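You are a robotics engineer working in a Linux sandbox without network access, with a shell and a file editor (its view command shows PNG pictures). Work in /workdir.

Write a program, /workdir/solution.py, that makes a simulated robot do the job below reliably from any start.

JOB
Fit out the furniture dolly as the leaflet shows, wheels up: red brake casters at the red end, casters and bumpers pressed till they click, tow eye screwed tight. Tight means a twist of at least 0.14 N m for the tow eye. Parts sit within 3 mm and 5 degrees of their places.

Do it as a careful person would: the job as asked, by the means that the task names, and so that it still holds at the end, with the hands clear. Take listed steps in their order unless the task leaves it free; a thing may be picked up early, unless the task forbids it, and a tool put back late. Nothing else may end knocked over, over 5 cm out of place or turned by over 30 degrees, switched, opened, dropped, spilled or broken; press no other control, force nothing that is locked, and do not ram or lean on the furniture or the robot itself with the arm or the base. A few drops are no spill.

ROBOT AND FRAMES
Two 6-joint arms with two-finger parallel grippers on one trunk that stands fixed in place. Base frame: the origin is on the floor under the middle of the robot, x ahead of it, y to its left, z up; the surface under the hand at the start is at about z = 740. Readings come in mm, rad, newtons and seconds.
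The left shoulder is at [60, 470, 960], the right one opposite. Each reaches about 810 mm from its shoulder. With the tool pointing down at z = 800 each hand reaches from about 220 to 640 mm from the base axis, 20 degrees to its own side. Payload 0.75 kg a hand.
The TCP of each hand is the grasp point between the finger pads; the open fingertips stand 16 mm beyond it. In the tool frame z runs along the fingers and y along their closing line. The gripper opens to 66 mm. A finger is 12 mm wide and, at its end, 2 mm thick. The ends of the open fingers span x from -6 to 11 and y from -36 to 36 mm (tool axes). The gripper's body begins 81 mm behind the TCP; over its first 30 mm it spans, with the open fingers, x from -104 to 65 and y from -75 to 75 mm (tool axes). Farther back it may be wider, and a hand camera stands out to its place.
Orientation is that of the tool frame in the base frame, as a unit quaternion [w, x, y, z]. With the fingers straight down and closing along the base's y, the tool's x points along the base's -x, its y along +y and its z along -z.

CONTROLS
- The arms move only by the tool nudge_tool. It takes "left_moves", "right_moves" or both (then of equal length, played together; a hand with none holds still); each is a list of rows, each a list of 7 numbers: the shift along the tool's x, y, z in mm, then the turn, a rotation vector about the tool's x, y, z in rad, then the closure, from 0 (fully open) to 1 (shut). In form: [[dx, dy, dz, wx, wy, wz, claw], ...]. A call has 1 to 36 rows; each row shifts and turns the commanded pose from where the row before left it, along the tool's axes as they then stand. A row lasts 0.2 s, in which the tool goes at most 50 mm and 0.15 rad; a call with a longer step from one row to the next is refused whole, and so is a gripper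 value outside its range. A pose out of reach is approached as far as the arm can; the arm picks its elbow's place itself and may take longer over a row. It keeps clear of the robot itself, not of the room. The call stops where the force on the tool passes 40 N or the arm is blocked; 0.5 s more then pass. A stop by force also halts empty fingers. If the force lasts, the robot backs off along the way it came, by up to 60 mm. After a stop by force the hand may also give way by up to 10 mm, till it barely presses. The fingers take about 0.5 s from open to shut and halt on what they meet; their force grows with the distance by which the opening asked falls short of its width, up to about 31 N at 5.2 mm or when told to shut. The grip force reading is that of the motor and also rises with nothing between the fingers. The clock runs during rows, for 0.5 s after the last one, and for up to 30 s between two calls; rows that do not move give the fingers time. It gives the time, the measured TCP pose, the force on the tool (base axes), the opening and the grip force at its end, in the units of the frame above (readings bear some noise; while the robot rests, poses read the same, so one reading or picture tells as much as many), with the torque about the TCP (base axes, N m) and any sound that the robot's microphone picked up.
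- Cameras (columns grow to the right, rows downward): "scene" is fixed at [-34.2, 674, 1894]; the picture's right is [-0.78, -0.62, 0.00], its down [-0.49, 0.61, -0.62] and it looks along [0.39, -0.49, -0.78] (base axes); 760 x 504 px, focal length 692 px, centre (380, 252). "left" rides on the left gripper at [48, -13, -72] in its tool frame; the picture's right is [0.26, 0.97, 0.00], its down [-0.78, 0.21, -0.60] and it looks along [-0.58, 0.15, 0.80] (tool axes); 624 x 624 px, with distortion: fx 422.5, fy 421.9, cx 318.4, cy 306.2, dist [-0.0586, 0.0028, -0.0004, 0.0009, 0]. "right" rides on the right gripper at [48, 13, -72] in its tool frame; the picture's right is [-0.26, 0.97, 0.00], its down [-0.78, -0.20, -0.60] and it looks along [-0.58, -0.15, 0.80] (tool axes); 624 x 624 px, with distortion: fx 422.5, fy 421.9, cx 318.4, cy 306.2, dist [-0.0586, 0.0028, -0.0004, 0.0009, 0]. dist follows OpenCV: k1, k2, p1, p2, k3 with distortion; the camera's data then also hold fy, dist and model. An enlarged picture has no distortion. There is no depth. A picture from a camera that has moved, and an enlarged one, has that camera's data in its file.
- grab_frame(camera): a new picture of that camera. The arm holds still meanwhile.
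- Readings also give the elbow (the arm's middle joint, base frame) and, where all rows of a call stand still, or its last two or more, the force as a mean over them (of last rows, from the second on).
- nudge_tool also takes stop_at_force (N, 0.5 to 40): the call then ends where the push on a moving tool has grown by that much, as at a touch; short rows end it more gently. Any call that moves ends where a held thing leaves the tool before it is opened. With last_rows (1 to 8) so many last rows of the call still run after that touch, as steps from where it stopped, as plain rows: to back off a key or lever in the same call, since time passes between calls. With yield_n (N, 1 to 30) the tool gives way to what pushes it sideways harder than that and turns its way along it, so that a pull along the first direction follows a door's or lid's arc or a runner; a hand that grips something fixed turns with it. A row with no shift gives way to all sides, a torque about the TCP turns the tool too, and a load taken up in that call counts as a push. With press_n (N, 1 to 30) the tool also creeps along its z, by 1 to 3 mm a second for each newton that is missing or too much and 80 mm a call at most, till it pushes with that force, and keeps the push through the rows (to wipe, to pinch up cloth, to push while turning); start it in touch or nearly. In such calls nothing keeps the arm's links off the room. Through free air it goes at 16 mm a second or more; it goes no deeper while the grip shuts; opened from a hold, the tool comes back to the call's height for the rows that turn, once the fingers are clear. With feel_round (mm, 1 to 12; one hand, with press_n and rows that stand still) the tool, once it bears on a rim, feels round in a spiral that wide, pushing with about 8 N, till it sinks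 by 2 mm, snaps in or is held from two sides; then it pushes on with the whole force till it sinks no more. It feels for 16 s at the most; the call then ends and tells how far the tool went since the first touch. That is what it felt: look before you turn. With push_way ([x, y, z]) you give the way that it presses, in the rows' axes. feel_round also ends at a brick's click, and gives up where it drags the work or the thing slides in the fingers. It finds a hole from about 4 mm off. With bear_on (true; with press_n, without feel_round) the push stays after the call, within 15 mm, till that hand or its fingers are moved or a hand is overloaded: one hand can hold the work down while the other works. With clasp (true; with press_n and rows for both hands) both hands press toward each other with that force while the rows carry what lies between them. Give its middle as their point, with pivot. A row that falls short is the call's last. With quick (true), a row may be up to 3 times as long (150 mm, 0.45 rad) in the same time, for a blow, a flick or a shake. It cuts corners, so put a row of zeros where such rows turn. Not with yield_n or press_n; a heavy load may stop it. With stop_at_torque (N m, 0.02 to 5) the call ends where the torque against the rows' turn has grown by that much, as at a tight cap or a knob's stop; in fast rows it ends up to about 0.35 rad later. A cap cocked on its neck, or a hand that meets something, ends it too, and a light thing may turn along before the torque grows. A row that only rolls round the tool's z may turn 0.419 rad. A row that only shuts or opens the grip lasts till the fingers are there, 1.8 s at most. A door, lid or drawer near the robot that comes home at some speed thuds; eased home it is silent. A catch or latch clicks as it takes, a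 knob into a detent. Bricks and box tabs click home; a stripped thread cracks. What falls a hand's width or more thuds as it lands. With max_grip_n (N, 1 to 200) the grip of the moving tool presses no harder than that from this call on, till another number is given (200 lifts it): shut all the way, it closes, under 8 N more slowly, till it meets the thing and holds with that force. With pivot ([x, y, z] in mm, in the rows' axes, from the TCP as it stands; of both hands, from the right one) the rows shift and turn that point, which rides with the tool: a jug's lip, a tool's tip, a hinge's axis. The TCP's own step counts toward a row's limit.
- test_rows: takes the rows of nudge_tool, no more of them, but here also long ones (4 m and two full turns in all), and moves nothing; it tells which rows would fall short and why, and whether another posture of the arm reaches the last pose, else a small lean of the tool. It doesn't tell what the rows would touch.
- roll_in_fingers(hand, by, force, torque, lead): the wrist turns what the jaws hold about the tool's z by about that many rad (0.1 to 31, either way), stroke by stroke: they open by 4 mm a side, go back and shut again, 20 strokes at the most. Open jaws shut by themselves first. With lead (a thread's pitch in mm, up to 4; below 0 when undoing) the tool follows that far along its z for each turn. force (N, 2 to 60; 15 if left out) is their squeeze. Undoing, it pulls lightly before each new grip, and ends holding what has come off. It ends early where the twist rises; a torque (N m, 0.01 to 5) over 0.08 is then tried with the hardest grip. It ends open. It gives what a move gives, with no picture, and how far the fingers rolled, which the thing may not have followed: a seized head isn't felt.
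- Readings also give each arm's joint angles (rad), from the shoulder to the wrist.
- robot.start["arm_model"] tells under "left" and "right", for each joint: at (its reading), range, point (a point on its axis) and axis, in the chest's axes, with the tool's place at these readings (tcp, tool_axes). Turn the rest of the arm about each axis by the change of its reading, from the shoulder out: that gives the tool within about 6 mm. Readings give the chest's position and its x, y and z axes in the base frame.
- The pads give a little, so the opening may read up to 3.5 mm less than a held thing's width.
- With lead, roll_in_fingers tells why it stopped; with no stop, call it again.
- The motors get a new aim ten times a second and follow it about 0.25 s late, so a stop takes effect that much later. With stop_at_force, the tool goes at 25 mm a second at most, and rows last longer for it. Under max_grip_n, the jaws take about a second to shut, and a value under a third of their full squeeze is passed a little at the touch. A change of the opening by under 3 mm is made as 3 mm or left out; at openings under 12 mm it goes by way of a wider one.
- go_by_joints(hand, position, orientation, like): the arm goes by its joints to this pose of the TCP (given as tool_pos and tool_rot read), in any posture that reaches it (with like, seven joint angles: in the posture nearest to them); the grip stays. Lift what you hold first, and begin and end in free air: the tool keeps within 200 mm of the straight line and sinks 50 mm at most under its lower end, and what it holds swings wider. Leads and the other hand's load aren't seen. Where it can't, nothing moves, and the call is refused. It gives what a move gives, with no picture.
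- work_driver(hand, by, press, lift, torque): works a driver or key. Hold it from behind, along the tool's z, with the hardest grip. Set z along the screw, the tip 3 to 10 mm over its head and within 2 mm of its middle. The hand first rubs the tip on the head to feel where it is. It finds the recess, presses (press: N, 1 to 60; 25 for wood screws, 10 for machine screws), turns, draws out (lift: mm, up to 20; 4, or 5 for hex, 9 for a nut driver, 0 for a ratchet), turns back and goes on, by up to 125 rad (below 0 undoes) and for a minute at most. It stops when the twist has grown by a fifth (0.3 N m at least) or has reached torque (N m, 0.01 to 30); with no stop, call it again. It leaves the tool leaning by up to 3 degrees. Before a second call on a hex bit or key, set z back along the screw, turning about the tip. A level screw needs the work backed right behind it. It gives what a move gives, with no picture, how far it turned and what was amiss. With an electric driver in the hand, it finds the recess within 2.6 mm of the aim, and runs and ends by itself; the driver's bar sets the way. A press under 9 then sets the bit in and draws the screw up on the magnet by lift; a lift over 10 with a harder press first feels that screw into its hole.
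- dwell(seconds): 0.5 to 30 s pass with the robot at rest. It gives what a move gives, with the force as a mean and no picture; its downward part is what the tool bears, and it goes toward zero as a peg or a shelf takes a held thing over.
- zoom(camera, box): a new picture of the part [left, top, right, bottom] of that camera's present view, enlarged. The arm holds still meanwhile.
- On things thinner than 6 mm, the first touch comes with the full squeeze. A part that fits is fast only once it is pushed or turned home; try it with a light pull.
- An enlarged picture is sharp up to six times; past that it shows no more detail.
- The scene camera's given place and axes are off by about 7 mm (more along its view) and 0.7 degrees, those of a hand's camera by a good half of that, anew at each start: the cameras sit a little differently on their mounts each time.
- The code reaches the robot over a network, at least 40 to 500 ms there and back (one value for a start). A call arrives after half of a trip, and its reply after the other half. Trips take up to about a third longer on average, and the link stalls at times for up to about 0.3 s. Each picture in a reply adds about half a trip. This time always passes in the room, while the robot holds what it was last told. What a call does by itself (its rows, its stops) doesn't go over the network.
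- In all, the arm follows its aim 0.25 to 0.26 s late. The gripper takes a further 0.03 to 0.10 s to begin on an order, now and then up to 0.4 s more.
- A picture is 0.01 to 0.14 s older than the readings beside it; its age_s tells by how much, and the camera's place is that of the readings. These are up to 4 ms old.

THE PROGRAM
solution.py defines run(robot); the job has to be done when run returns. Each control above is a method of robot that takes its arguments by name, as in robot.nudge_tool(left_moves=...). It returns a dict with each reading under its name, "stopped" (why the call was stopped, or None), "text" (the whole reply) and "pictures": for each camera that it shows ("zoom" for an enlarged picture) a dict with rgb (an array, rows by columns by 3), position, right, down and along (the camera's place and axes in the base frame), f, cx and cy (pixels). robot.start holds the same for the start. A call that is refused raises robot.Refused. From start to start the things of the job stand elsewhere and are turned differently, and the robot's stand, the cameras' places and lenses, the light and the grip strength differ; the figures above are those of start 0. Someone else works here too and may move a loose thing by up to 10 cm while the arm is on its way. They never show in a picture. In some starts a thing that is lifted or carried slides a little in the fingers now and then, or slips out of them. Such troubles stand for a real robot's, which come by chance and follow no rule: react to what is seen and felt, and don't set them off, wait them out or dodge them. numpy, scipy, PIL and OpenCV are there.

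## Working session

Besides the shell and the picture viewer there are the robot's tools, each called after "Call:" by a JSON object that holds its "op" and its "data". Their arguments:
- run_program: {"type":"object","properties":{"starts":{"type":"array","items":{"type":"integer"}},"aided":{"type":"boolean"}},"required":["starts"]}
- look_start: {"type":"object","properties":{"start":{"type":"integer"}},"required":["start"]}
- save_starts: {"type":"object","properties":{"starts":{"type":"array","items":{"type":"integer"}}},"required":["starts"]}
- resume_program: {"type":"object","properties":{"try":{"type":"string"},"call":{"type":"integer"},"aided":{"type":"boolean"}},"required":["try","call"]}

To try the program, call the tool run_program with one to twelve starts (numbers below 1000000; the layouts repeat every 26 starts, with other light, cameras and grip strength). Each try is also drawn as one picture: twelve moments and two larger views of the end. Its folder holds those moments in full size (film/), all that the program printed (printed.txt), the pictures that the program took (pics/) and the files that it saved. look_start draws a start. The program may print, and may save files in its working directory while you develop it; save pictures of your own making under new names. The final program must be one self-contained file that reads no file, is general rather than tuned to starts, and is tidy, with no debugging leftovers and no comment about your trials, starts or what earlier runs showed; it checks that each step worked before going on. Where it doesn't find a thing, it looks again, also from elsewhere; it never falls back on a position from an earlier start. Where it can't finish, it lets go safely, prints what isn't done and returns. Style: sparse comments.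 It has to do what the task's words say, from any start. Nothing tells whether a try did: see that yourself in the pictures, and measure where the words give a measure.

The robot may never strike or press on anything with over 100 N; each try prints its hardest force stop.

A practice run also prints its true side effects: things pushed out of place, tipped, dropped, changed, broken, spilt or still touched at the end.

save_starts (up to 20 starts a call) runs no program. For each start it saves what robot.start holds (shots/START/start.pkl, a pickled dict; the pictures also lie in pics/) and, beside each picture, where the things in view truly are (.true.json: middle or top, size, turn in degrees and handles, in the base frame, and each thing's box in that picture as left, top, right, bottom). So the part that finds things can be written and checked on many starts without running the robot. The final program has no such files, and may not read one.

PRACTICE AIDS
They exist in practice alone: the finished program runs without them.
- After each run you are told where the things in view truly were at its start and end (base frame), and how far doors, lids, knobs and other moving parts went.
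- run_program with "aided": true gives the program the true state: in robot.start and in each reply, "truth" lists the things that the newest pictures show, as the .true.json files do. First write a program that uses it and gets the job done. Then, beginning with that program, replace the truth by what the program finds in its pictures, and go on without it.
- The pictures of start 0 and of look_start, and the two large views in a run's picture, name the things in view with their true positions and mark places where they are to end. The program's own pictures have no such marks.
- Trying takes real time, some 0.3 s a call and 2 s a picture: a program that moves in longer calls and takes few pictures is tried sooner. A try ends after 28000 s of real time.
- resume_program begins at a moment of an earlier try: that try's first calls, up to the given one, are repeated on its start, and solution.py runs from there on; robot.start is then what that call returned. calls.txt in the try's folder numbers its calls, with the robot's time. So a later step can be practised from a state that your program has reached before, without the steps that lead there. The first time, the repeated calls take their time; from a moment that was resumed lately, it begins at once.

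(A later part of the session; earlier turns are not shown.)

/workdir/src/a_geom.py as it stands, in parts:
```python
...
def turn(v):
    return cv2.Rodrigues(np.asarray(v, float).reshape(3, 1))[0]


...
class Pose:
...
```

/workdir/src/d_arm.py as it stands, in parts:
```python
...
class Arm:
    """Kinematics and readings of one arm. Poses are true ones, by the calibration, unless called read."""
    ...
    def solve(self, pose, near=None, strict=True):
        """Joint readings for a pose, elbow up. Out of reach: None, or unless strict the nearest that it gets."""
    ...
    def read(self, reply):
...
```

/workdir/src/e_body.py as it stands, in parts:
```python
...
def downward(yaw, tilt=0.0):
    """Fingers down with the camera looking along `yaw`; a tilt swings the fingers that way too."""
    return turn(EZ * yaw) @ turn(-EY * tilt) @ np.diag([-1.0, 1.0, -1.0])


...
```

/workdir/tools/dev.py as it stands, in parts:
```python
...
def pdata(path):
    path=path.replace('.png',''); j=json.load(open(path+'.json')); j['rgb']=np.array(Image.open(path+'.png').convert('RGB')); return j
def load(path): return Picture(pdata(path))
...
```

```bash
cd /workdir; cat > tools/log.py <<'E'
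exec(open('/workdir/tools/dev.py').read())
def readlog(run):
    L=[];f=open(f'/workdir/runs/{run}/log.pkl','rb')
    while True:
        try: L.append(pickle.load(f))
        except EOFError: return L
def start_of(run,L):
    s=dict(L[0][2]); s['pictures']={c:pdata(f'/workdir/runs/{run}/pics/000_{c}') for c in ('scene','left','right')}; return s
E
cat > /tmp/t2.py <<'E'
exec(open('/workdir/tools/log.py').read())
np.set_printoptions(precision=1)
run='005_start12';L=readlog(run)
st=pickle.load(open('shots/12/start.pkl','rb'))
a=Arm('left',st); print(a.read_pose.p)
C=Pose(a.read_pose.p+(0,0,0),downward(0)); qc=a.q
q0=a.q.copy()
for i,(n,kw,r) in enumerate(L[1:],1):
    if 'left_moves' not in kw: continue
    for row in kw['left_moves']: C=C@Pose(row[:3],turn(row[3:6]))
    qp=a.q.copy();a.read(r);qc0=qc
    if r['stopped']: C=a.read_pose
    qc=a.solve(C,a.q,strict=False)
    print(i,'dcmd',np.clip((qc-qc0)*1e3,-99,99),'moved',np.clip((a.q-qp)*1e3,-99,99),'e',(a.q-qc)*1e3,'tau',a.torques[:3].round(2).tolist(),{k:v for k,v in kw.items() if 'moves' not in k})
print(L[20][2]['text'])
E
python3 /tmp/t2.py
```

```text
[ 315.7  160.5 1075.2]
1 dcmd [-99.  -99.   99.    7.1 -99.  -99. ] moved [-99.  -99.   99.   14.7 -99.  -99. ] e [  3.7  15.2 -10.3   7.6  22.6  -2.1] tau [0.2, 1.63, -1.33] {}
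3 dcmd [ 99.   99.  -99.  -24.6  49.4  99. ] moved [ 99.   99.  -99.  -26.7  36.   99. ] e [-1.5 -9.5  4.4  5.6  9.2 -2.5] tau [-0.22, -1.68, 1.32] {}
5 dcmd [-99.   99.  -99.  -14.1  99.  -99. ] moved [-99.   99.  -99.  -16.8  99.  -99. ] e [ 0.8 -2.9 -2.1  2.9 11.5  3.6] tau [-0.25, -1.6, -0.5] {}
7 dcmd [ 99.  99. -99. -99.  99.  99.] moved [ 99.  99. -99. -99.  99.  99.] e [ -0.9   6.9 -20.6   1.   20.6  -8.7] tau [0.06, -1.53, 0.52] {}
9 dcmd [-99. -99.  99.  99. -99. -99.] moved [-99. -99.  99.  99. -99. -99.] e [ 2.2 15.6 -7.6  4.1  6.8 -1. ] tau [0.39, 1.58, -0.97] {}
10 dcmd [ 99.   99.  -99.  -40.4 -87.  -99. ] moved [ 99.   99.  -99.  -38.7 -86.5 -99. ] e [ -5.5 -11.6  11.9   5.8   7.3  -4.9] tau [-0.19, -1.77, 1.22] {}
11 dcmd [  1.1 -45.   -4.5  15.1 -13.7  13.6] moved [  1.4  -3.2  -0.4   9.8 -12.6  12.1] e [-5.2 30.2 16.   0.5  8.5 -6.3] tau [-0.38, 2.83, 1.46] {}
12 dcmd [-0.   3.6 -0.1 -0.   0.   0. ] moved [ 0.6  0.3 -2.5 -0.2 -2.2  0.7] e [-4.5 26.8 13.5  0.3  6.2 -5.5] tau [-0.03, 2.54, 1.01] {}
13 dcmd [-0.  3. 17.  0.  0. -0.] moved [ 1.3 -0.7 -0.2 -0.   1.   3.8] e [-3.3 23.1 -3.7  0.2  7.2 -1.8] tau [-0.1, 1.66, -0.8] {}
14 dcmd [-5.7 -6.3  5.2  0.1 -0.1 -0. ] moved [-3.1 -0.8  0.1  3.3  5.7 -6.4] e [-0.7 28.7 -8.7  3.5 12.9 -8.1] tau [1.0, 1.96, -0.57] {}
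15 dcmd [ 18.7  -0.3 -19.2  -7.8   8.6 -11.1] moved [14.1  0.4 -6.1 -5.7  8.7 -5.3] e [-5.3 29.4  4.4  5.5 13.1 -2.3] tau [0.08, 2.18, 1.51] {}
16 dcmd [-14.3  -0.1   0.1   0.3  -0.1  -0.1] moved [-7.4 -0.8 -1.  -0.9 -0.1 -0.8] e [ 1.7 28.6  3.3  4.3 13.  -3. ] tau [0.05, 2.03, 0.8] {}
17 dcmd [-6.  -0.   0.   0.1 -0.  -0.1] moved [-5.3 -0.8 -1.1 -1.  -0.  -3.1] e [ 2.4 27.9  2.2  3.2 13.  -6. ] tau [0.3, 2.0, 0.73] {}
18 dcmd [ 8.5  0.1 -0.2 -0.2  0.1  0.1] moved [ 3.5 -2.   2.5  0.7 -3.   5.2] e [-2.6 25.8  4.9  4.1  9.9 -0.9] tau [0.34, 2.48, 0.41] {}
19 dcmd [ 0.3 -0.   0.  -0.  -0.   0. ] moved [-0.4 -0.4 -1.1  1.9  0.5 -3.1] e [-3.4 25.4  3.8  6.  10.3 -4. ] tau [-0.44, 1.94, 0.2] {}
20 dcmd [-10.9  41.4 -18.1   0.4  14.8  -0.2] moved [ -6.3   5.1 -12.8  -0.6  10.3  -1.9] e [  1.2 -11.    9.1   5.    5.8  -5.7] tau [-0.42, -1.27, 1.52] {}
21 dcmd [ 1.9  2.9 -0.1 -0.   0.   0. ] moved [-0.   1.2 -1.5  0.   0.2 -0. ] e [ -0.7 -12.8   7.8   5.    6.   -5.7] tau [0.27, -1.23, 0.63] {}
22 dcmd [12.2  2.3 13.  -0.1  0.   0.1] moved [ 9.3  2.5  5.5 -2.7  0.5  4.1] e [ -3.6 -12.6   0.3   2.4   6.4  -1.7] tau [-0.46, -1.57, -1.24] {}
23 dcmd [-12.1  -1.2 -20.3   0.2  -0.1  -0.1] moved [ -5.4   2.8 -14.2  -0.2   2.3  -1.1] e [ 3.2 -8.7  6.4  2.   8.9 -2.6] tau [0.32, -1.5, 1.43] {}
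24 dcmd [ 10.4 -39.7  25.7  -0.2  -0.5   0.2] moved [ 7.3 -2.8 14.6 -0.6  0.1  1.4] e [ 0.1 28.2 -4.7  1.6  9.5 -1.4] tau [-0.11, 2.26, -1.06] {}
25 dcmd [-20.3  39.8 -19.6   9.2  -7.2 -13.2] moved [-15.3   3.6  -8.3   5.7  -3.   -9.3] e [ 5.1 -8.   6.6 -1.8 13.6  2.4] tau [0.29, -1.65, 1.39] {}
26 dcmd [-0.   0.2 17.6 -0.1  0.1  0. ] moved [-0.1  1.3  0.5 -0.  -1.8 -0.1] e [  5.   -6.8 -10.5  -1.7  11.8   2.3] tau [-0.05, -1.01, -0.47] {}
27 dcmd [ 0.   0.1  5.8  0.   0.  -0. ] moved [-0.3  1.7  9.4  1.3 -0.5 -0.6] e [ 4.7 -5.2 -6.9 -0.4 11.2  1.7] tau [0.33, -1.21, -1.1] {}
28 dcmd [ -0.1 -38.7 -19.6   0.3  -0.5  -0.1] moved [-3.  -2.  -3.5 -0.3 -3.4 -2.9] e [ 1.7 31.4  9.1 -1.   8.3 -1.1] tau [0.28, 1.88, 1.28] {}
29 dcmd [ 9.3 -4.7  0.2 -0.2 -0.1  0.1] moved [ 4.2 -2.8 -6.8  5.6  2.3 -2.6] e [-3.4 33.4  2.2  4.8 10.6 -3.8] tau [-0.53, 2.77, 1.42] {}
30 dcmd [-71.2  99.  -99.   -4.9  95.3 -52.1] moved [-68.2  99.  -99.   -7.5  97.1 -49.1] e [-0.4 -2.2 -4.3  2.3 12.4 -0.8] tau [-0.13, -1.7, 1.27] {}
31 dcmd [  8.7 -45.9  20.3  -0.3 -13.4   0.1] moved [ 5.6  0.1  4.3 -1.1 -1.7 -0.3] e [ -3.4  43.8 -20.3   1.4  24.1  -1.2] tau [-0.41, 2.57, -1.05] {}
32 dcmd [ -0.3   0.4 -16.9  -0.   -0.2   0. ] moved [ 0.6 -2.2 -1.4  1.2 -8.   0.3] e [-2.5 41.2 -4.8  2.7 16.3 -0.9] tau [-0.27, 2.86, 1.19] {}
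33 dcmd [ 0.8  2.7 19.5  0.1  0.2 -0. ] moved [ 0.2 -2.5 18.6 -0.4 -2.6  0.6] e [-3.1 36.1 -5.7  2.1 13.6 -0.3] tau [-0.52, 2.61, 0.62] {}
34 dcmd [ -3.6  -0.4 -20.3   0.1   6.4  -0.1] moved [ -0.2  -0.5 -18.9   0.4  10.4  -0.7] e [ 0.4 36.  -4.3  2.4 17.6 -1. ] tau [0.32, 2.41, 1.58] {}
35 dcmd [ 16.7  -2.1  27.9  -0.3 -15.4   8.2] moved [ 12.4  -0.9  18.   -0.3 -12.4   2.9] e [ -3.9  37.2 -14.2   2.3  20.6  -6.3] tau [-0.21, 2.72, -0.7] {}
36 dcmd [ -9.    1.  -17.8   0.1  13.4  -0.1] moved [-3.6 -1.9 -4.8  1.   4.  -0.4] e [ 1.5 34.3 -1.1  3.2 11.2 -6.6] tau [0.29, 1.98, 1.41] {}
37 dcmd [ 0.  -4.9  0.2 -0.  -0.1  0. ] moved [-0.4  0.2 -4.6  0.9  6.1 -0.9] e [ 1.  39.4 -5.9  4.2 17.5 -7.5] tau [0.08, 2.27, 1.37] {}
38 dcmd [ 0.  -0.  -1.2 -0.  -0.  -0. ] moved [-0.1 -0.5 -2.1 -0.9  0.9  0.1] e [ 0.9 38.9 -6.8  3.3 18.3 -7.3] tau [0.21, 2.29, 1.49] {}
39 dcmd [ 7.   0.1 -0.  -0.2  0.   0.1] moved [ 3.7 -1.  -1.2 -0.9 -4.   6.6] e [-2.3 37.8 -7.9  2.6 14.4 -0.8] tau [-0.12, 2.79, -0.32] {}
40 dcmd [  8.1  -8.1  45.4  -0.1 -23.6  12.5] moved [  8.8  -9.   44.7  -1.5 -23.8  12.1] e [-1.6 37.  -8.7  1.1 14.2 -1.2] tau [-0.62, 2.53, -1.03] {}
41 dcmd [-13.4  -2.6 -17.4   0.4  -0.1 -10.5] moved [-11.2  -1.7  -2.9   4.9  -0.2 -14.7] e [ 0.6 37.9  5.8  5.7 14.1 -5.4] tau [0.09, 2.97, 1.63] {}
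42 dcmd [13.5  4.   0.1 -0.2 -0.   6.7] moved [ 7.8 -1.8 -1.8 -2.9 -1.5 10.5] e [-5.2 32.1  3.9  3.  12.7 -1.6] tau [0.05, 2.79, 0.86] {}
43 dcmd [ 5.5  2.9 15.7 -0.1  0.1  0.1] moved [ 7.2 -0.8 16.2 -0.2 -6.3 -0.6] e [-3.5 28.5  4.5  3.   6.3 -2.3] tau [-0.62, 1.7, 0.86] {}
44 dcmd [-17.1  -7.2 -16.4   0.4   8.1  -0.2] moved [-11.7   0.1 -10.1  -0.8   7.9  -1.6] e [ 1.9 35.8 10.8  1.8  6.  -3.8] tau [0.14, 3.1, 1.53] {}
45 dcmd [16.2  7.4 -0.6 -0.2 -9.8 10.3] moved [12.5 -2.3  1.2 -2.1 -6.4 15.8] e [-1.8 26.1 12.6  0.   9.4  1.7] tau [-0.28, 2.2, 1.12] {}
46 dcmd [-0. -0.  0. -0. -0.  0.] moved [ 0.9 -0.9 -1.5 -0.9  0.6  1.1] e [-0.9 25.2 11.1 -0.9 10.   2.8] tau [0.23, 2.22, 0.48] {}
47 dcmd [ 99.   39.3  99.    0.  -99.   27.4] moved [ 99.    4.4  99.    4.3 -99.   19.1] e [-2.5 -9.7 -2.2  3.4 16.9 -5.5] tau [0.19, -1.7, -0.31] {}
48 dcmd [ -2.8  -0.2 -11.5   0.   -0.1  -0. ] moved [ 0.1  2.4 -0.4 -1.2 -3.6  0.7] e [ 0.4 -7.1  8.9  2.2 13.4 -4.7] tau [0.44, -1.27, 1.17] {}
49 dcmd [ 1.1  0.  -0.  -0.   0.   0. ] moved [ 0.2  0.6 -1.4 -1.2 -0.8  0.8] e [-0.5 -6.6  7.5  1.1 12.5 -4. ] tau [-0.16, -1.21, 0.93] {}
50 dcmd [-7.7  0.  15.   0.2 -0.  -0.1] moved [-5.5  0.8  6.   1.1 -5.3 -1.4] e [ 1.7 -5.9 -1.4  1.9  7.3 -5.3] tau [0.65, -0.73, -1.02] {}
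51 dcmd [ 14.6 -36.3   2.2  -0.2  -0.4   0.1] moved [ 7.8 -0.2  0.7 -1.5  5.1  2.2] e [-5.1 30.2 -2.9  0.5 12.8 -3.2] tau [0.17, 2.25, -0.39] {}
53 dcmd [ -6.2  -3.1 -12.1   0.1  -2.1   5.6] moved [-0.2 -0.8 -6.2  0.4 -0.1  3.2] e [ 0.8 32.5  3.   0.8 14.8 -5.6] tau [0.72, 2.53, 1.55] {}
54 dcmd [ 3.5  0.4 18.1 -0.   0.2  0. ] moved [ 0.  -1.8  3.4  1.1  0.1 -0.5] e [ -2.6  30.3 -11.7   2.   14.7  -6.1] tau [-0.14, 2.33, -1.03] {}
55 dcmd [-9.9 -0.1  0.2  0.2 -0.1 -0.1] moved [-8.4  0.5  4.1  3.6  0.3 -1.1] e [-1.1 31.  -7.8  5.3 15.1 -7.1] tau [-0.16, 2.66, -0.92] {}
56 dcmd [  2.    3.8 -18.4  -0.1  -0.    0. ] moved [ 0.1 -0.7 -8.4 -2.7  1.2  1.2] e [-3.1 26.6  2.2  2.8 16.3 -6. ] tau [-0.56, 1.68, 1.57] {}
57 dcmd [-3.  -5.3 19.7  0.2  0.  -0.1] moved [-0.4 -1.2  8.8  1.  -5.8  1.2] e [-0.5 30.6 -8.7  3.6 10.5 -4.7] tau [-0.04, 2.42, -0.97] {}
58 dcmd [-0.  0.  0. -0. -0. -0.] moved [  0.6   4.8   6.8  -2.4 -45.5   2.6] e [  0.1  35.4  -1.9   1.2 -35.   -2.2] tau [-0.3, -6.58, -3.41] {'press_n': 5, 'bear_on': True}
60 dcmd [ 0. -0.  0.  0.  0.  0.] moved [-0.4 -1.3  2.9  0.8 -4.4 -0.7] e [ -0.3  34.1   1.1   1.9 -39.4  -2.9] tau [0.78, -8.23, -2.91] {'press_n': 15, 'bear_on': True}
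62 dcmd [ 0. -0. -0.  0. -0.  0.] moved [ 0.1  0.6 -1.2  0.   0.5  0.1] e [ -0.3  34.7  -0.1   1.9 -38.9  -2.8] tau [0.95, -14.12, -4.6] {'press_n': 28, 'bear_on': True}
64 dcmd [ 20.6 -99.  -88.1  -3.5  99.    1.2] moved [ 17.6 -99.  -26.1  -4.4  59.    1.5] e [ -3.3  83.1  61.9   1.  -92.5  -2.6] tau [-0.14, 2.55, 0.88] {}
65 dcmd [-20.3  99.   50.9   5.3 -28.9   0.4] moved [-18.1  99.   11.3   4.3 -10.9  -2.1] e [ -1.1  63.4  22.3  -0.1 -74.6  -5.1] tau [-0.0, -1.61, 1.17] {}
66 dcmd [ 6.3 -1.7 22.6 -0.  -0.7  0.1] moved [ 1.5  1.2  7.5  0.3 -4.1  1.5] e [ -5.9  66.2   7.2   0.2 -78.   -3.7] tau [0.21, -1.51, -1.07] {}
67 dcmd [ 7.9  0.1 -0.2 -0.1  0.1  0.1] moved [ 8.8  4.2 -0.3 -1.2  6.2  4.9] e [ -5.   70.4   7.   -0.8 -71.9   1.1] tau [-0.27, -1.7, 0.3] {}
68 dcmd [-14.1 -37.7 -20.2   0.1   4.5  -4.1] moved [-11.1  -3.1  -4.6   1.7   1.9  -5.8] e [ -2.1 104.9  22.6   0.8 -74.5  -0.6] tau [-0.04, 2.81, 0.59] {}
69 dcmd [ 6.3  0.   0.  -0.1 -0.   0.1] moved [ 1.5 -1.8 -1.2 -1.5 -3.2 -2.2] e [ -6.8 103.   21.4  -0.6 -77.7  -2.9] tau [-0.38, 2.88, -0.5] {}
70 dcmd [ -1.   49.3  21.9   0.2 -17.9   0.1] moved [  2.2  10.1   6.4   0.  -12.    4.5] e [ -3.7  63.9   5.9  -0.7 -71.7   1.4] tau [0.31, -4.02, -2.28] {}
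71 dcmd [0. 0. 0. 0. 0. 0.] moved [0. 0. 0. 0. 0. 0.] e [ -3.7  63.9   5.9  -0.7 -71.7   1.4] tau [-0.15, -4.34, -2.33] {}
72 dcmd [ 0.1 23.3 15.3  1.5 -2.6  0.2] moved [-0.2 -1.2  2.8  0.7 -4.3 -2.3] e [ -3.9  39.4  -6.6  -1.5 -73.4  -1. ] tau [-0.24, -10.51, -6.56] {}
73 dcmd [ 0.2 23.2 15.2  1.7 -2.3  0. ] moved [-0.9  0.6 -1.3  3.2  1.2 -2.5] e [ -5.1  16.8 -23.1  -0.  -69.8  -3.5] tau [-0.34, -14.94, -6.5] {}
74 dcmd [ -6.8  15.3 -20.4  -4.1 -69.7  -2.6] moved [-1.7 -1.1  1.8 -3.9  1.4  0.1] e [ 0.1  0.4 -1.   0.2  1.3 -0.8] tau [-0.41, -0.28, 0.55] {}
75 dcmd [-0.2 26.9  8.8  1.2  0.2  0.2] moved [ 0.4  0.5 -0.5  0.   0.1  0.4] e [  0.6 -26.1 -10.3  -0.9   1.2  -0.6] tau [0.38, -5.65, -3.56] {}
76 dcmd [-0.1 26.8  8.7  1.3  0.4  0.1] moved [-0.4 -0.4  1.1  1.9 -1.7 -1.3] e [  0.3 -53.3 -17.9  -0.4  -1.   -2. ] tau [-0.21, -10.83, -6.27] {}
77 dcmd [-0.  26.7  8.7  1.4  0.6  0. ] moved [-0.   0.2  0.   0.  -0.2 -0. ] e [  0.3 -79.9 -26.6  -1.7  -1.8  -2. ] tau [-0.27, -17.29, -9.15] {}
79 dcmd [  0.8 -99.  -77.9  -0.4  54.4   0.4] moved [ -0.2 -99.  -48.1   4.9  59.9  -0.4] e [-0.6 27.8  3.3  3.6  3.7 -2.9] tau [0.25, 3.02, 1.69] {}
80 dcmd [12.  -0.   0.2  0.1 -0.1 -0. ] moved [10.5 -2.5 -1.3  0.6 -1.6  1.3] e [-2.1 25.2  1.8  4.1  2.2 -1.5] tau [-0.25, 2.9, 0.0] {}
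81 dcmd [12.  -0.   0.1  0.1 -0.1 -0. ] moved [14.7 -1.3 -0.7 -7.7  0.9  8.6] e [ 0.7 24.   1.  -3.6  3.1  7.1] tau [-0.59, 2.86, 0.99] {}
82 dcmd [-12.    0.2  -0.3  -0.1   0.1   0. ] moved [-9.3 -1.7  0.4  4.9 -0.9 -6.7] e [ 3.3 22.1  1.7  1.4  2.1  0.4] tau [0.12, 2.54, 0.2] {}
83 dcmd [-12.    0.1  -0.2  -0.1   0.1   0. ] moved [-12.3  -1.6   0.7   0.   -0.9  -1.5] e [ 3.  20.4  2.6  1.5  1.1 -1.2] tau [0.6, 1.9, 0.56] {}
84 dcmd [-12.    0.   -0.1   0.    0.1  -0. ] moved [-10.7  -1.2   0.2  -0.4  -0.9   2.1] e [ 4.3 19.1  2.9  1.   0.2  0.9] tau [0.24, 1.77, 0.39] {}
85 dcmd [-0.  24.9  0.2 -0.2 -0.1  0.1] moved [-1.6  0.5 -1.7  1.  -1.6 -2. ] e [ 2.7 -5.2  1.   2.2 -1.3 -1.1] tau [-0.01, -0.64, 0.57] {}
86 dcmd [-0.1 24.8  0.4 -0.  -0.2  0. ] moved [-0.3 12.9  1.   1.1 -0.3 -1.7] e [  2.5 -17.2   1.6   3.3  -1.5  -2.8] tau [0.64, -1.28, -0.01] {}
87 dcmd [  0.  -24.7  -0.5  -0.    0.2  -0. ] moved [-0.3  1.3 -2.7  0.4  5.7 -0.5] e [ 2.1  8.9 -0.6  3.7  4.  -3.3] tau [0.13, 0.95, 0.26] {}
88 dcmd [  0.2 -24.9  -0.1   0.    0.1  -0. ] moved [ 0.6 -7.3  1.2 -2.6 -1.8  0.8] e [ 2.6 26.5  0.7  1.1  2.2 -2.6] tau [0.17, 2.98, 0.05] {}
89 dcmd [  0.1 -24.9  -0.1  -0.    0.1   0. ] moved [ -0.3 -19.4  -3.2   1.7   5.4   0.5] e [ 2.1 32.  -2.3  2.9  7.5 -2. ] tau [0.3, 2.37, 0.9] {}
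90 dcmd [-0.1  0.2 19.7 -0.1  0.1  0.1] moved [-0.7 -7.2 13.2  1.3 -4.2 -2.9] e [ 1.6 24.6 -8.9  4.3  3.2 -5. ] tau [-0.05, 2.12, -0.07] {}
91 dcmd [-0.1  0.1 19.8 -0.   0.1  0.1] moved [ 1.  -0.9 19.5 -1.9 -1.3  2.7] e [ 2.6 23.6 -9.2  2.4  1.9 -2.4] tau [-0.26, 2.24, -1.04] {}
92 dcmd [  0.   -0.  -20.    0.1  -0.   -0. ] moved [-0.5 -0.2 -8.7  0.6  1.5 -1.6] e [ 2.1 23.4  2.   3.   3.4 -3.9] tau [-0.11, 1.9, 1.47] {}
93 dcmd [  0.1  -0.1 -19.9  -0.   -0.   -0. ] moved [ -0.4  -2.1 -11.    1.8  -4.   -1.1] e [ 1.7 21.3 11.   4.8 -0.5 -5. ] tau [0.14, 2.03, 1.4] {}
94 dcmd [  0.1   0.1 -20.2  -0.    0.1  -0.1] moved [  0.3   0.3 -27.4  -0.9   1.8   1.4] e [ 1.9 21.5  3.8  3.9  1.2 -3.6] tau [-0.12, 1.63, 1.34] {}
95 dcmd [ 0.   0.   0.  20.  -0.  -0.1] moved [-1.1 -2.1 -1.8 11.9 -0.5  2.8] e [ 0.8 19.4  2.  -4.2  0.7 -0.7] tau [-0.06, 1.67, 1.78] {}
96 dcmd [ 0.  -0.   0.  20.   0.1 -0.1] moved [ 1.   0.2 -2.2 23.5  0.4  3.3] e [ 1.8 19.6 -0.2 -0.8  1.   2.7] tau [-0.38, 2.11, 0.27] {}
97 dcmd [ -0.   0.  -0. -20.  -0.  -0.] moved [ -0.3  -0.9  -0.5 -15.    0.5  -3.9] e [ 1.4 18.7 -0.6  4.2  1.6 -1.1] tau [0.27, 1.59, 0.85] {}
98 dcmd [ -0.   -0.   -0.  -20.    0.1   0.1] moved [  0.1  -1.9   1.8 -18.6  -1.4   2.3] e [ 1.5 16.9  1.2  5.7  0.1  1.1] tau [-0.03, 1.59, 0.49] {}
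99 dcmd [ -0.  -0.  -0. -20.   0.   0.] moved [  0.9   0.5  -2.3 -21.6  -0.4   2.2] e [ 2.4 17.4 -1.1  4.1 -0.3  3.3] tau [-0.52, 1.95, -0.33] {}
100 dcmd [ 0.  -0.  -0.  -0.1 15.   0. ] moved [-0.9 -1.   0.3 -1.9  8.8 -2.3] e [ 1.5 16.5 -0.8  2.3 -6.5  1. ] tau [-0.32, 1.75, -1.09] {}
101 dcmd [ 0. -0. -0.  0. 15. -0.] moved [ 0.5  0.1  0.1 -0.8 14.3  1.2] e [ 2.  16.6 -0.6  1.5 -7.2  2.2] tau [-0.15, 1.73, -0.64] {}
102 dcmd [ -0.    0.    0.    0.1 -15.   -0. ] moved [-0.9 -1.2  1.1  2.8 -3.9 -2.5] e [ 1.1 15.3  0.5  4.2  4.  -0.3] tau [0.05, 1.96, -0.16] {}
103 dcmd [ -0.    0.    0.    0.1 -15.   -0. ] moved [  0.7  -0.3   0.1  -1.7 -17.5   1.6] e [ 1.8 15.   0.6  2.5  1.5  1.3] tau [0.22, 2.05, 0.2] {}
104 dcmd [ -0.    0.    0.    0.1 -15.   -0. ] moved [  0.4  -2.4   2.5  -3.2 -12.5   1.1] e [ 2.2 12.6  3.1 -0.8  3.9  2.4] tau [-0.02, 1.25, 0.16] {}
105 dcmd [ 0. -0.  0. -0.  0. 30.] moved [ 0.1 -0.6 -0.5  0.7 -0.3 26. ] e [ 2.2 12.1  2.6 -0.   3.6 -1.6] tau [-0.16, 1.08, 0.78] {}
106 dcmd [ 0. -0.  0. -0.  0. 30.] moved [ 0.   0.5 -1.7  0.8 -0.5 25.1] e [ 2.3 12.5  0.9  0.8  3.1 -6.5] tau [-0.05, 1.22, 0.85] {}
107 dcmd [ -0.   0.  -0.   0.  -0. -30.] moved [ -0.9  -0.7   0.2   2.7  -2.7 -17. ] e [ 1.4 11.9  1.1  3.4  0.4  6.5] tau [-0.22, 0.9, -0.64] {}
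108 dcmd [ -0.   0.  -0.   0.  -0. -30.] moved [  0.6   0.3  -1.2  -2.3  -1.2 -31.1] e [ 2.  12.2 -0.1  1.1 -0.7  5.4] tau [-0.37, 0.9, 0.45] {}
109 dcmd [ -0.   0.  -0.   0.  -0. -30.] moved [  0.1  -1.8   0.3   0.7   4.7 -28.3] e [ 2.1 10.4  0.1  1.8  4.   7.1] tau [-0.32, 0.56, 0.96] {}
t: 45.8
left_tool_pos: [403.8, 95.5, 855.6]
left_tool_rot: [0.017, 0.338, 0.941, 0.008]
left_contact_force: [-8.9, 11.2, -0.7]
left_mean force: [-9.06, 9.81, -0.74]
left_torque: [-0.18, -0.2, -0.01]
left_grip_width: 66.0
left_grip_force: 0.1
left_joint angles: [0.84, 0.634, 0.0, 1.319, -0.033, 1.168, 0.164]
left_elbow: [210.1, 302.0, 1167.1]
right_tool_pos: [327.0, -402.7, 981.1]
right_tool_rot: [0.002, 0.005, 1.0, 0.007]
right_contact_force: [1.6, 0.2, -1.2]
right_mean force: [2.19, 0.4, -0.57]
right_torque: [-0.02, 0.03, -0.04]
right_grip_width: 66.0
right_grip_force: 0.0
right_joint angles: [0.237, -0.241, 0.0, 2.098, 0.014, 1.279, 0.243]
right_elbow: [47.2, -472.9, 1265.9]
left joints allow a turn about the tool's z of: [3.142, -2.793]
chest position: [0.0, -0.1, 960.2]
chest axes: [[1.0, 0.0, 0.0], [0.0, 1.0, 0.0], [0.0, 0.0, 1.0]]
```

```bash
cd /workdir
python3 - <<'E'
import json
for t in json.load(open('/workdir/shots/12/pics/000_scene.true.json'))['things'][:30]: print(t)
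E
cat tools/lay.py; sed -n 1,60p tools/reach.py
```

```text
{'name': 'dolly frame', 'centre': [458.0, 9.0, 760.0], 'size': [320.0, 220.0, 41.0], 'yaw': -89.0, 'tilt': 0, 'foot_top_z': [740.0, 781.0], 'box': [336, 179, 497, 348]}
{'name': 'caster bushing', 'centre': [617.0, 281.0, 759.0], 'size': [28.0, 27.0, 38.0], 'yaw': 86.0, 'tilt': 0, 'foot_top_z': [740.0, 778.0], 'box': [453, 136, 467, 157]}
{'name': 'caster bushing', 'centre': [304.0, 23.0, 759.0], 'size': [28.0, 27.0, 38.0], 'yaw': 29.0, 'tilt': 0, 'foot_top_z': [740.0, 778.0], 'box': [314, 248, 330, 271]}
{'name': 'caster bushing', 'centre': [621.0, 172.0, 759.0], 'size': [28.0, 27.0, 38.0], 'yaw': 42.0, 'tilt': 0, 'foot_top_z': [740.0, 778.0], 'box': [468, 171, 482, 192]}
{'name': 'caster bushing', 'centre': [331.0, 312.0, 759.0], 'size': [28.0, 27.0, 38.0], 'yaw': 151.0, 'tilt': 0, 'foot_top_z': [740.0, 778.0], 'box': [315, 142, 329, 162]}
{'name': 'plain caster', 'centre': [456.0, -202.0, 784.0], 'size': [37.0, 32.0, 80.0], 'yaw': 4.0, 'tilt': 0, 'foot_top_z': [744.0, 824.0], 'box': [423, 342, 451, 364]}
{'name': 'plain caster', 'centre': [371.0, -307.0, 756.0], 'size': [37.0, 32.0, 80.0], 'yaw': 25.0, 'tilt': 93, 'foot_top_z': [737.0, 774.0], 'box': [379, 405, 410, 460]}
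{'name': 'brake caster', 'centre': [546.0, -196.0, 784.0], 'size': [56.0, 32.0, 80.0], 'yaw': 4.0, 'tilt': 0, 'foot_top_z': [744.0, 824.0], 'box': [473, 331, 511, 353]}
{'name': 'brake caster', 'centre': [531.0, -322.0, 754.0], 'size': [56.0, 32.0, 80.0], 'yaw': 82.0, 'tilt': 91, 'foot_top_z': [735.0, 774.0], 'box': [476, 407, 533, 448]}
{'name': 'end bumper', 'centre': [309.0, 214.0, 753.0], 'size': [34.0, 80.0, 26.0], 'yaw': -92.0, 'tilt': 0, 'foot_top_z': [740.0, 766.0], 'box': [295, 177, 337, 200]}
{'name': 'end bumper', 'centre': [301.0, -229.0, 753.0], 'size': [34.0, 80.0, 26.0], 'yaw': -11.0, 'tilt': 0, 'foot_top_z': [740.0, 766.0], 'box': [323, 365, 351, 422]}
{'name': 'tow eye', 'centre': [526.0, 272.0, 789.0], 'size': [38.0, 20.0, 51.0], 'yaw': -80.0, 'tilt': 0, 'foot_top_z': [763.0, 814.0], 'box': [413, 133, 423, 153]}
{'name': 'caster wheel', 'centre': [468.0, -201.0, 817.0], 'moves': 'turns', 'axis': [-0.07, 1.0, 0.0], 'pivot': [468.0, -201.0, 817.0], 'now': 0.0, 'shut_open': [0.0, 360.0], 'box': [427, 325, 462, 352]}
{'name': 'caster wheel', 'centre': [368.0, -272.0, 753.0], 'moves': 'turns', 'axis': [0.01, -0.06, -1.0], 'pivot': [368.0, -272.0, 753.0], 'now': 7.0, 'shut_open': [0.0, 360.0], 'box': [368, 395, 403, 431]}
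{'name': 'bushing block', 'centre': [472.0, 263.0, 757.0], 'size': [110.0, 160.0, 34.0], 'yaw': -80.0, 'tilt': 0, 'foot_top_z': [740.0, 774.0], 'box': [348, 131, 439, 194]}
{'name': 'caster wheel', 'centre': [548.0, -196.0, 817.0], 'moves': 'turns', 'axis': [-0.07, 1.0, 0.0], 'pivot': [548.0, -196.0, 817.0], 'now': 0.0, 'shut_open': [0.0, 360.0], 'box': [478, 315, 513, 342]}
import json,sys,glob
for s in sys.argv[1:]:
    T={}
    for c in('scene','left','right'):
        for t in json.load(open(f'shots/{s}/pics/000_{c}.true.json'))['things']:
            T[(t['name'],tuple(t.get('centre',t.get('top',[]))))]=t
    print('== start',s)
    print('; '.join(f"{t['name']} {[int(x) for x in t['centre']]} y{t.get('yaw',0):.0f}"+(f" TILT{t['tilt']}" if t.get('tilt') else '') for t in T.values() if 'wheel' not in t['name']))
import json,numpy as np
S={'L':np.array([60,470]),'R':np.array([60,-470])}
for s in range(13):
    T={}
    for c in('scene','left','right'):
        for t in json.load(open(f'shots/{s}/pics/000_{c}.true.json'))['things']:
            T[(t['name'],tuple(t['centre']))]=t
    f=[t for t in T.values() if t['name']=='dolly frame'][0]
    a=np.radians(f['yaw']);R=np.array([[np.cos(a),-np.sin(a)],[np.sin(a),np.cos(a)]]);c=np.array(f['centre'][:2])
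    d=lambda p:'%d/%d'%tuple(np.linalg.norm(p-S[k]) for k in 'LR')
    print(s,'holes',[d(c+R@[x,y]) for x in(-130,130) for y in(-85,85)],'bump',[d(c+R@[x,0]) for x in(-143,143)],'eye',d(c+R@[0,-85]))
    print('    ',{n:[d(np.array(t['centre'][:2])) for t in T.values() if n in t['name'] and 'block' not in t['name']] for n in('bushing','bumper','tow',' caster')})
```

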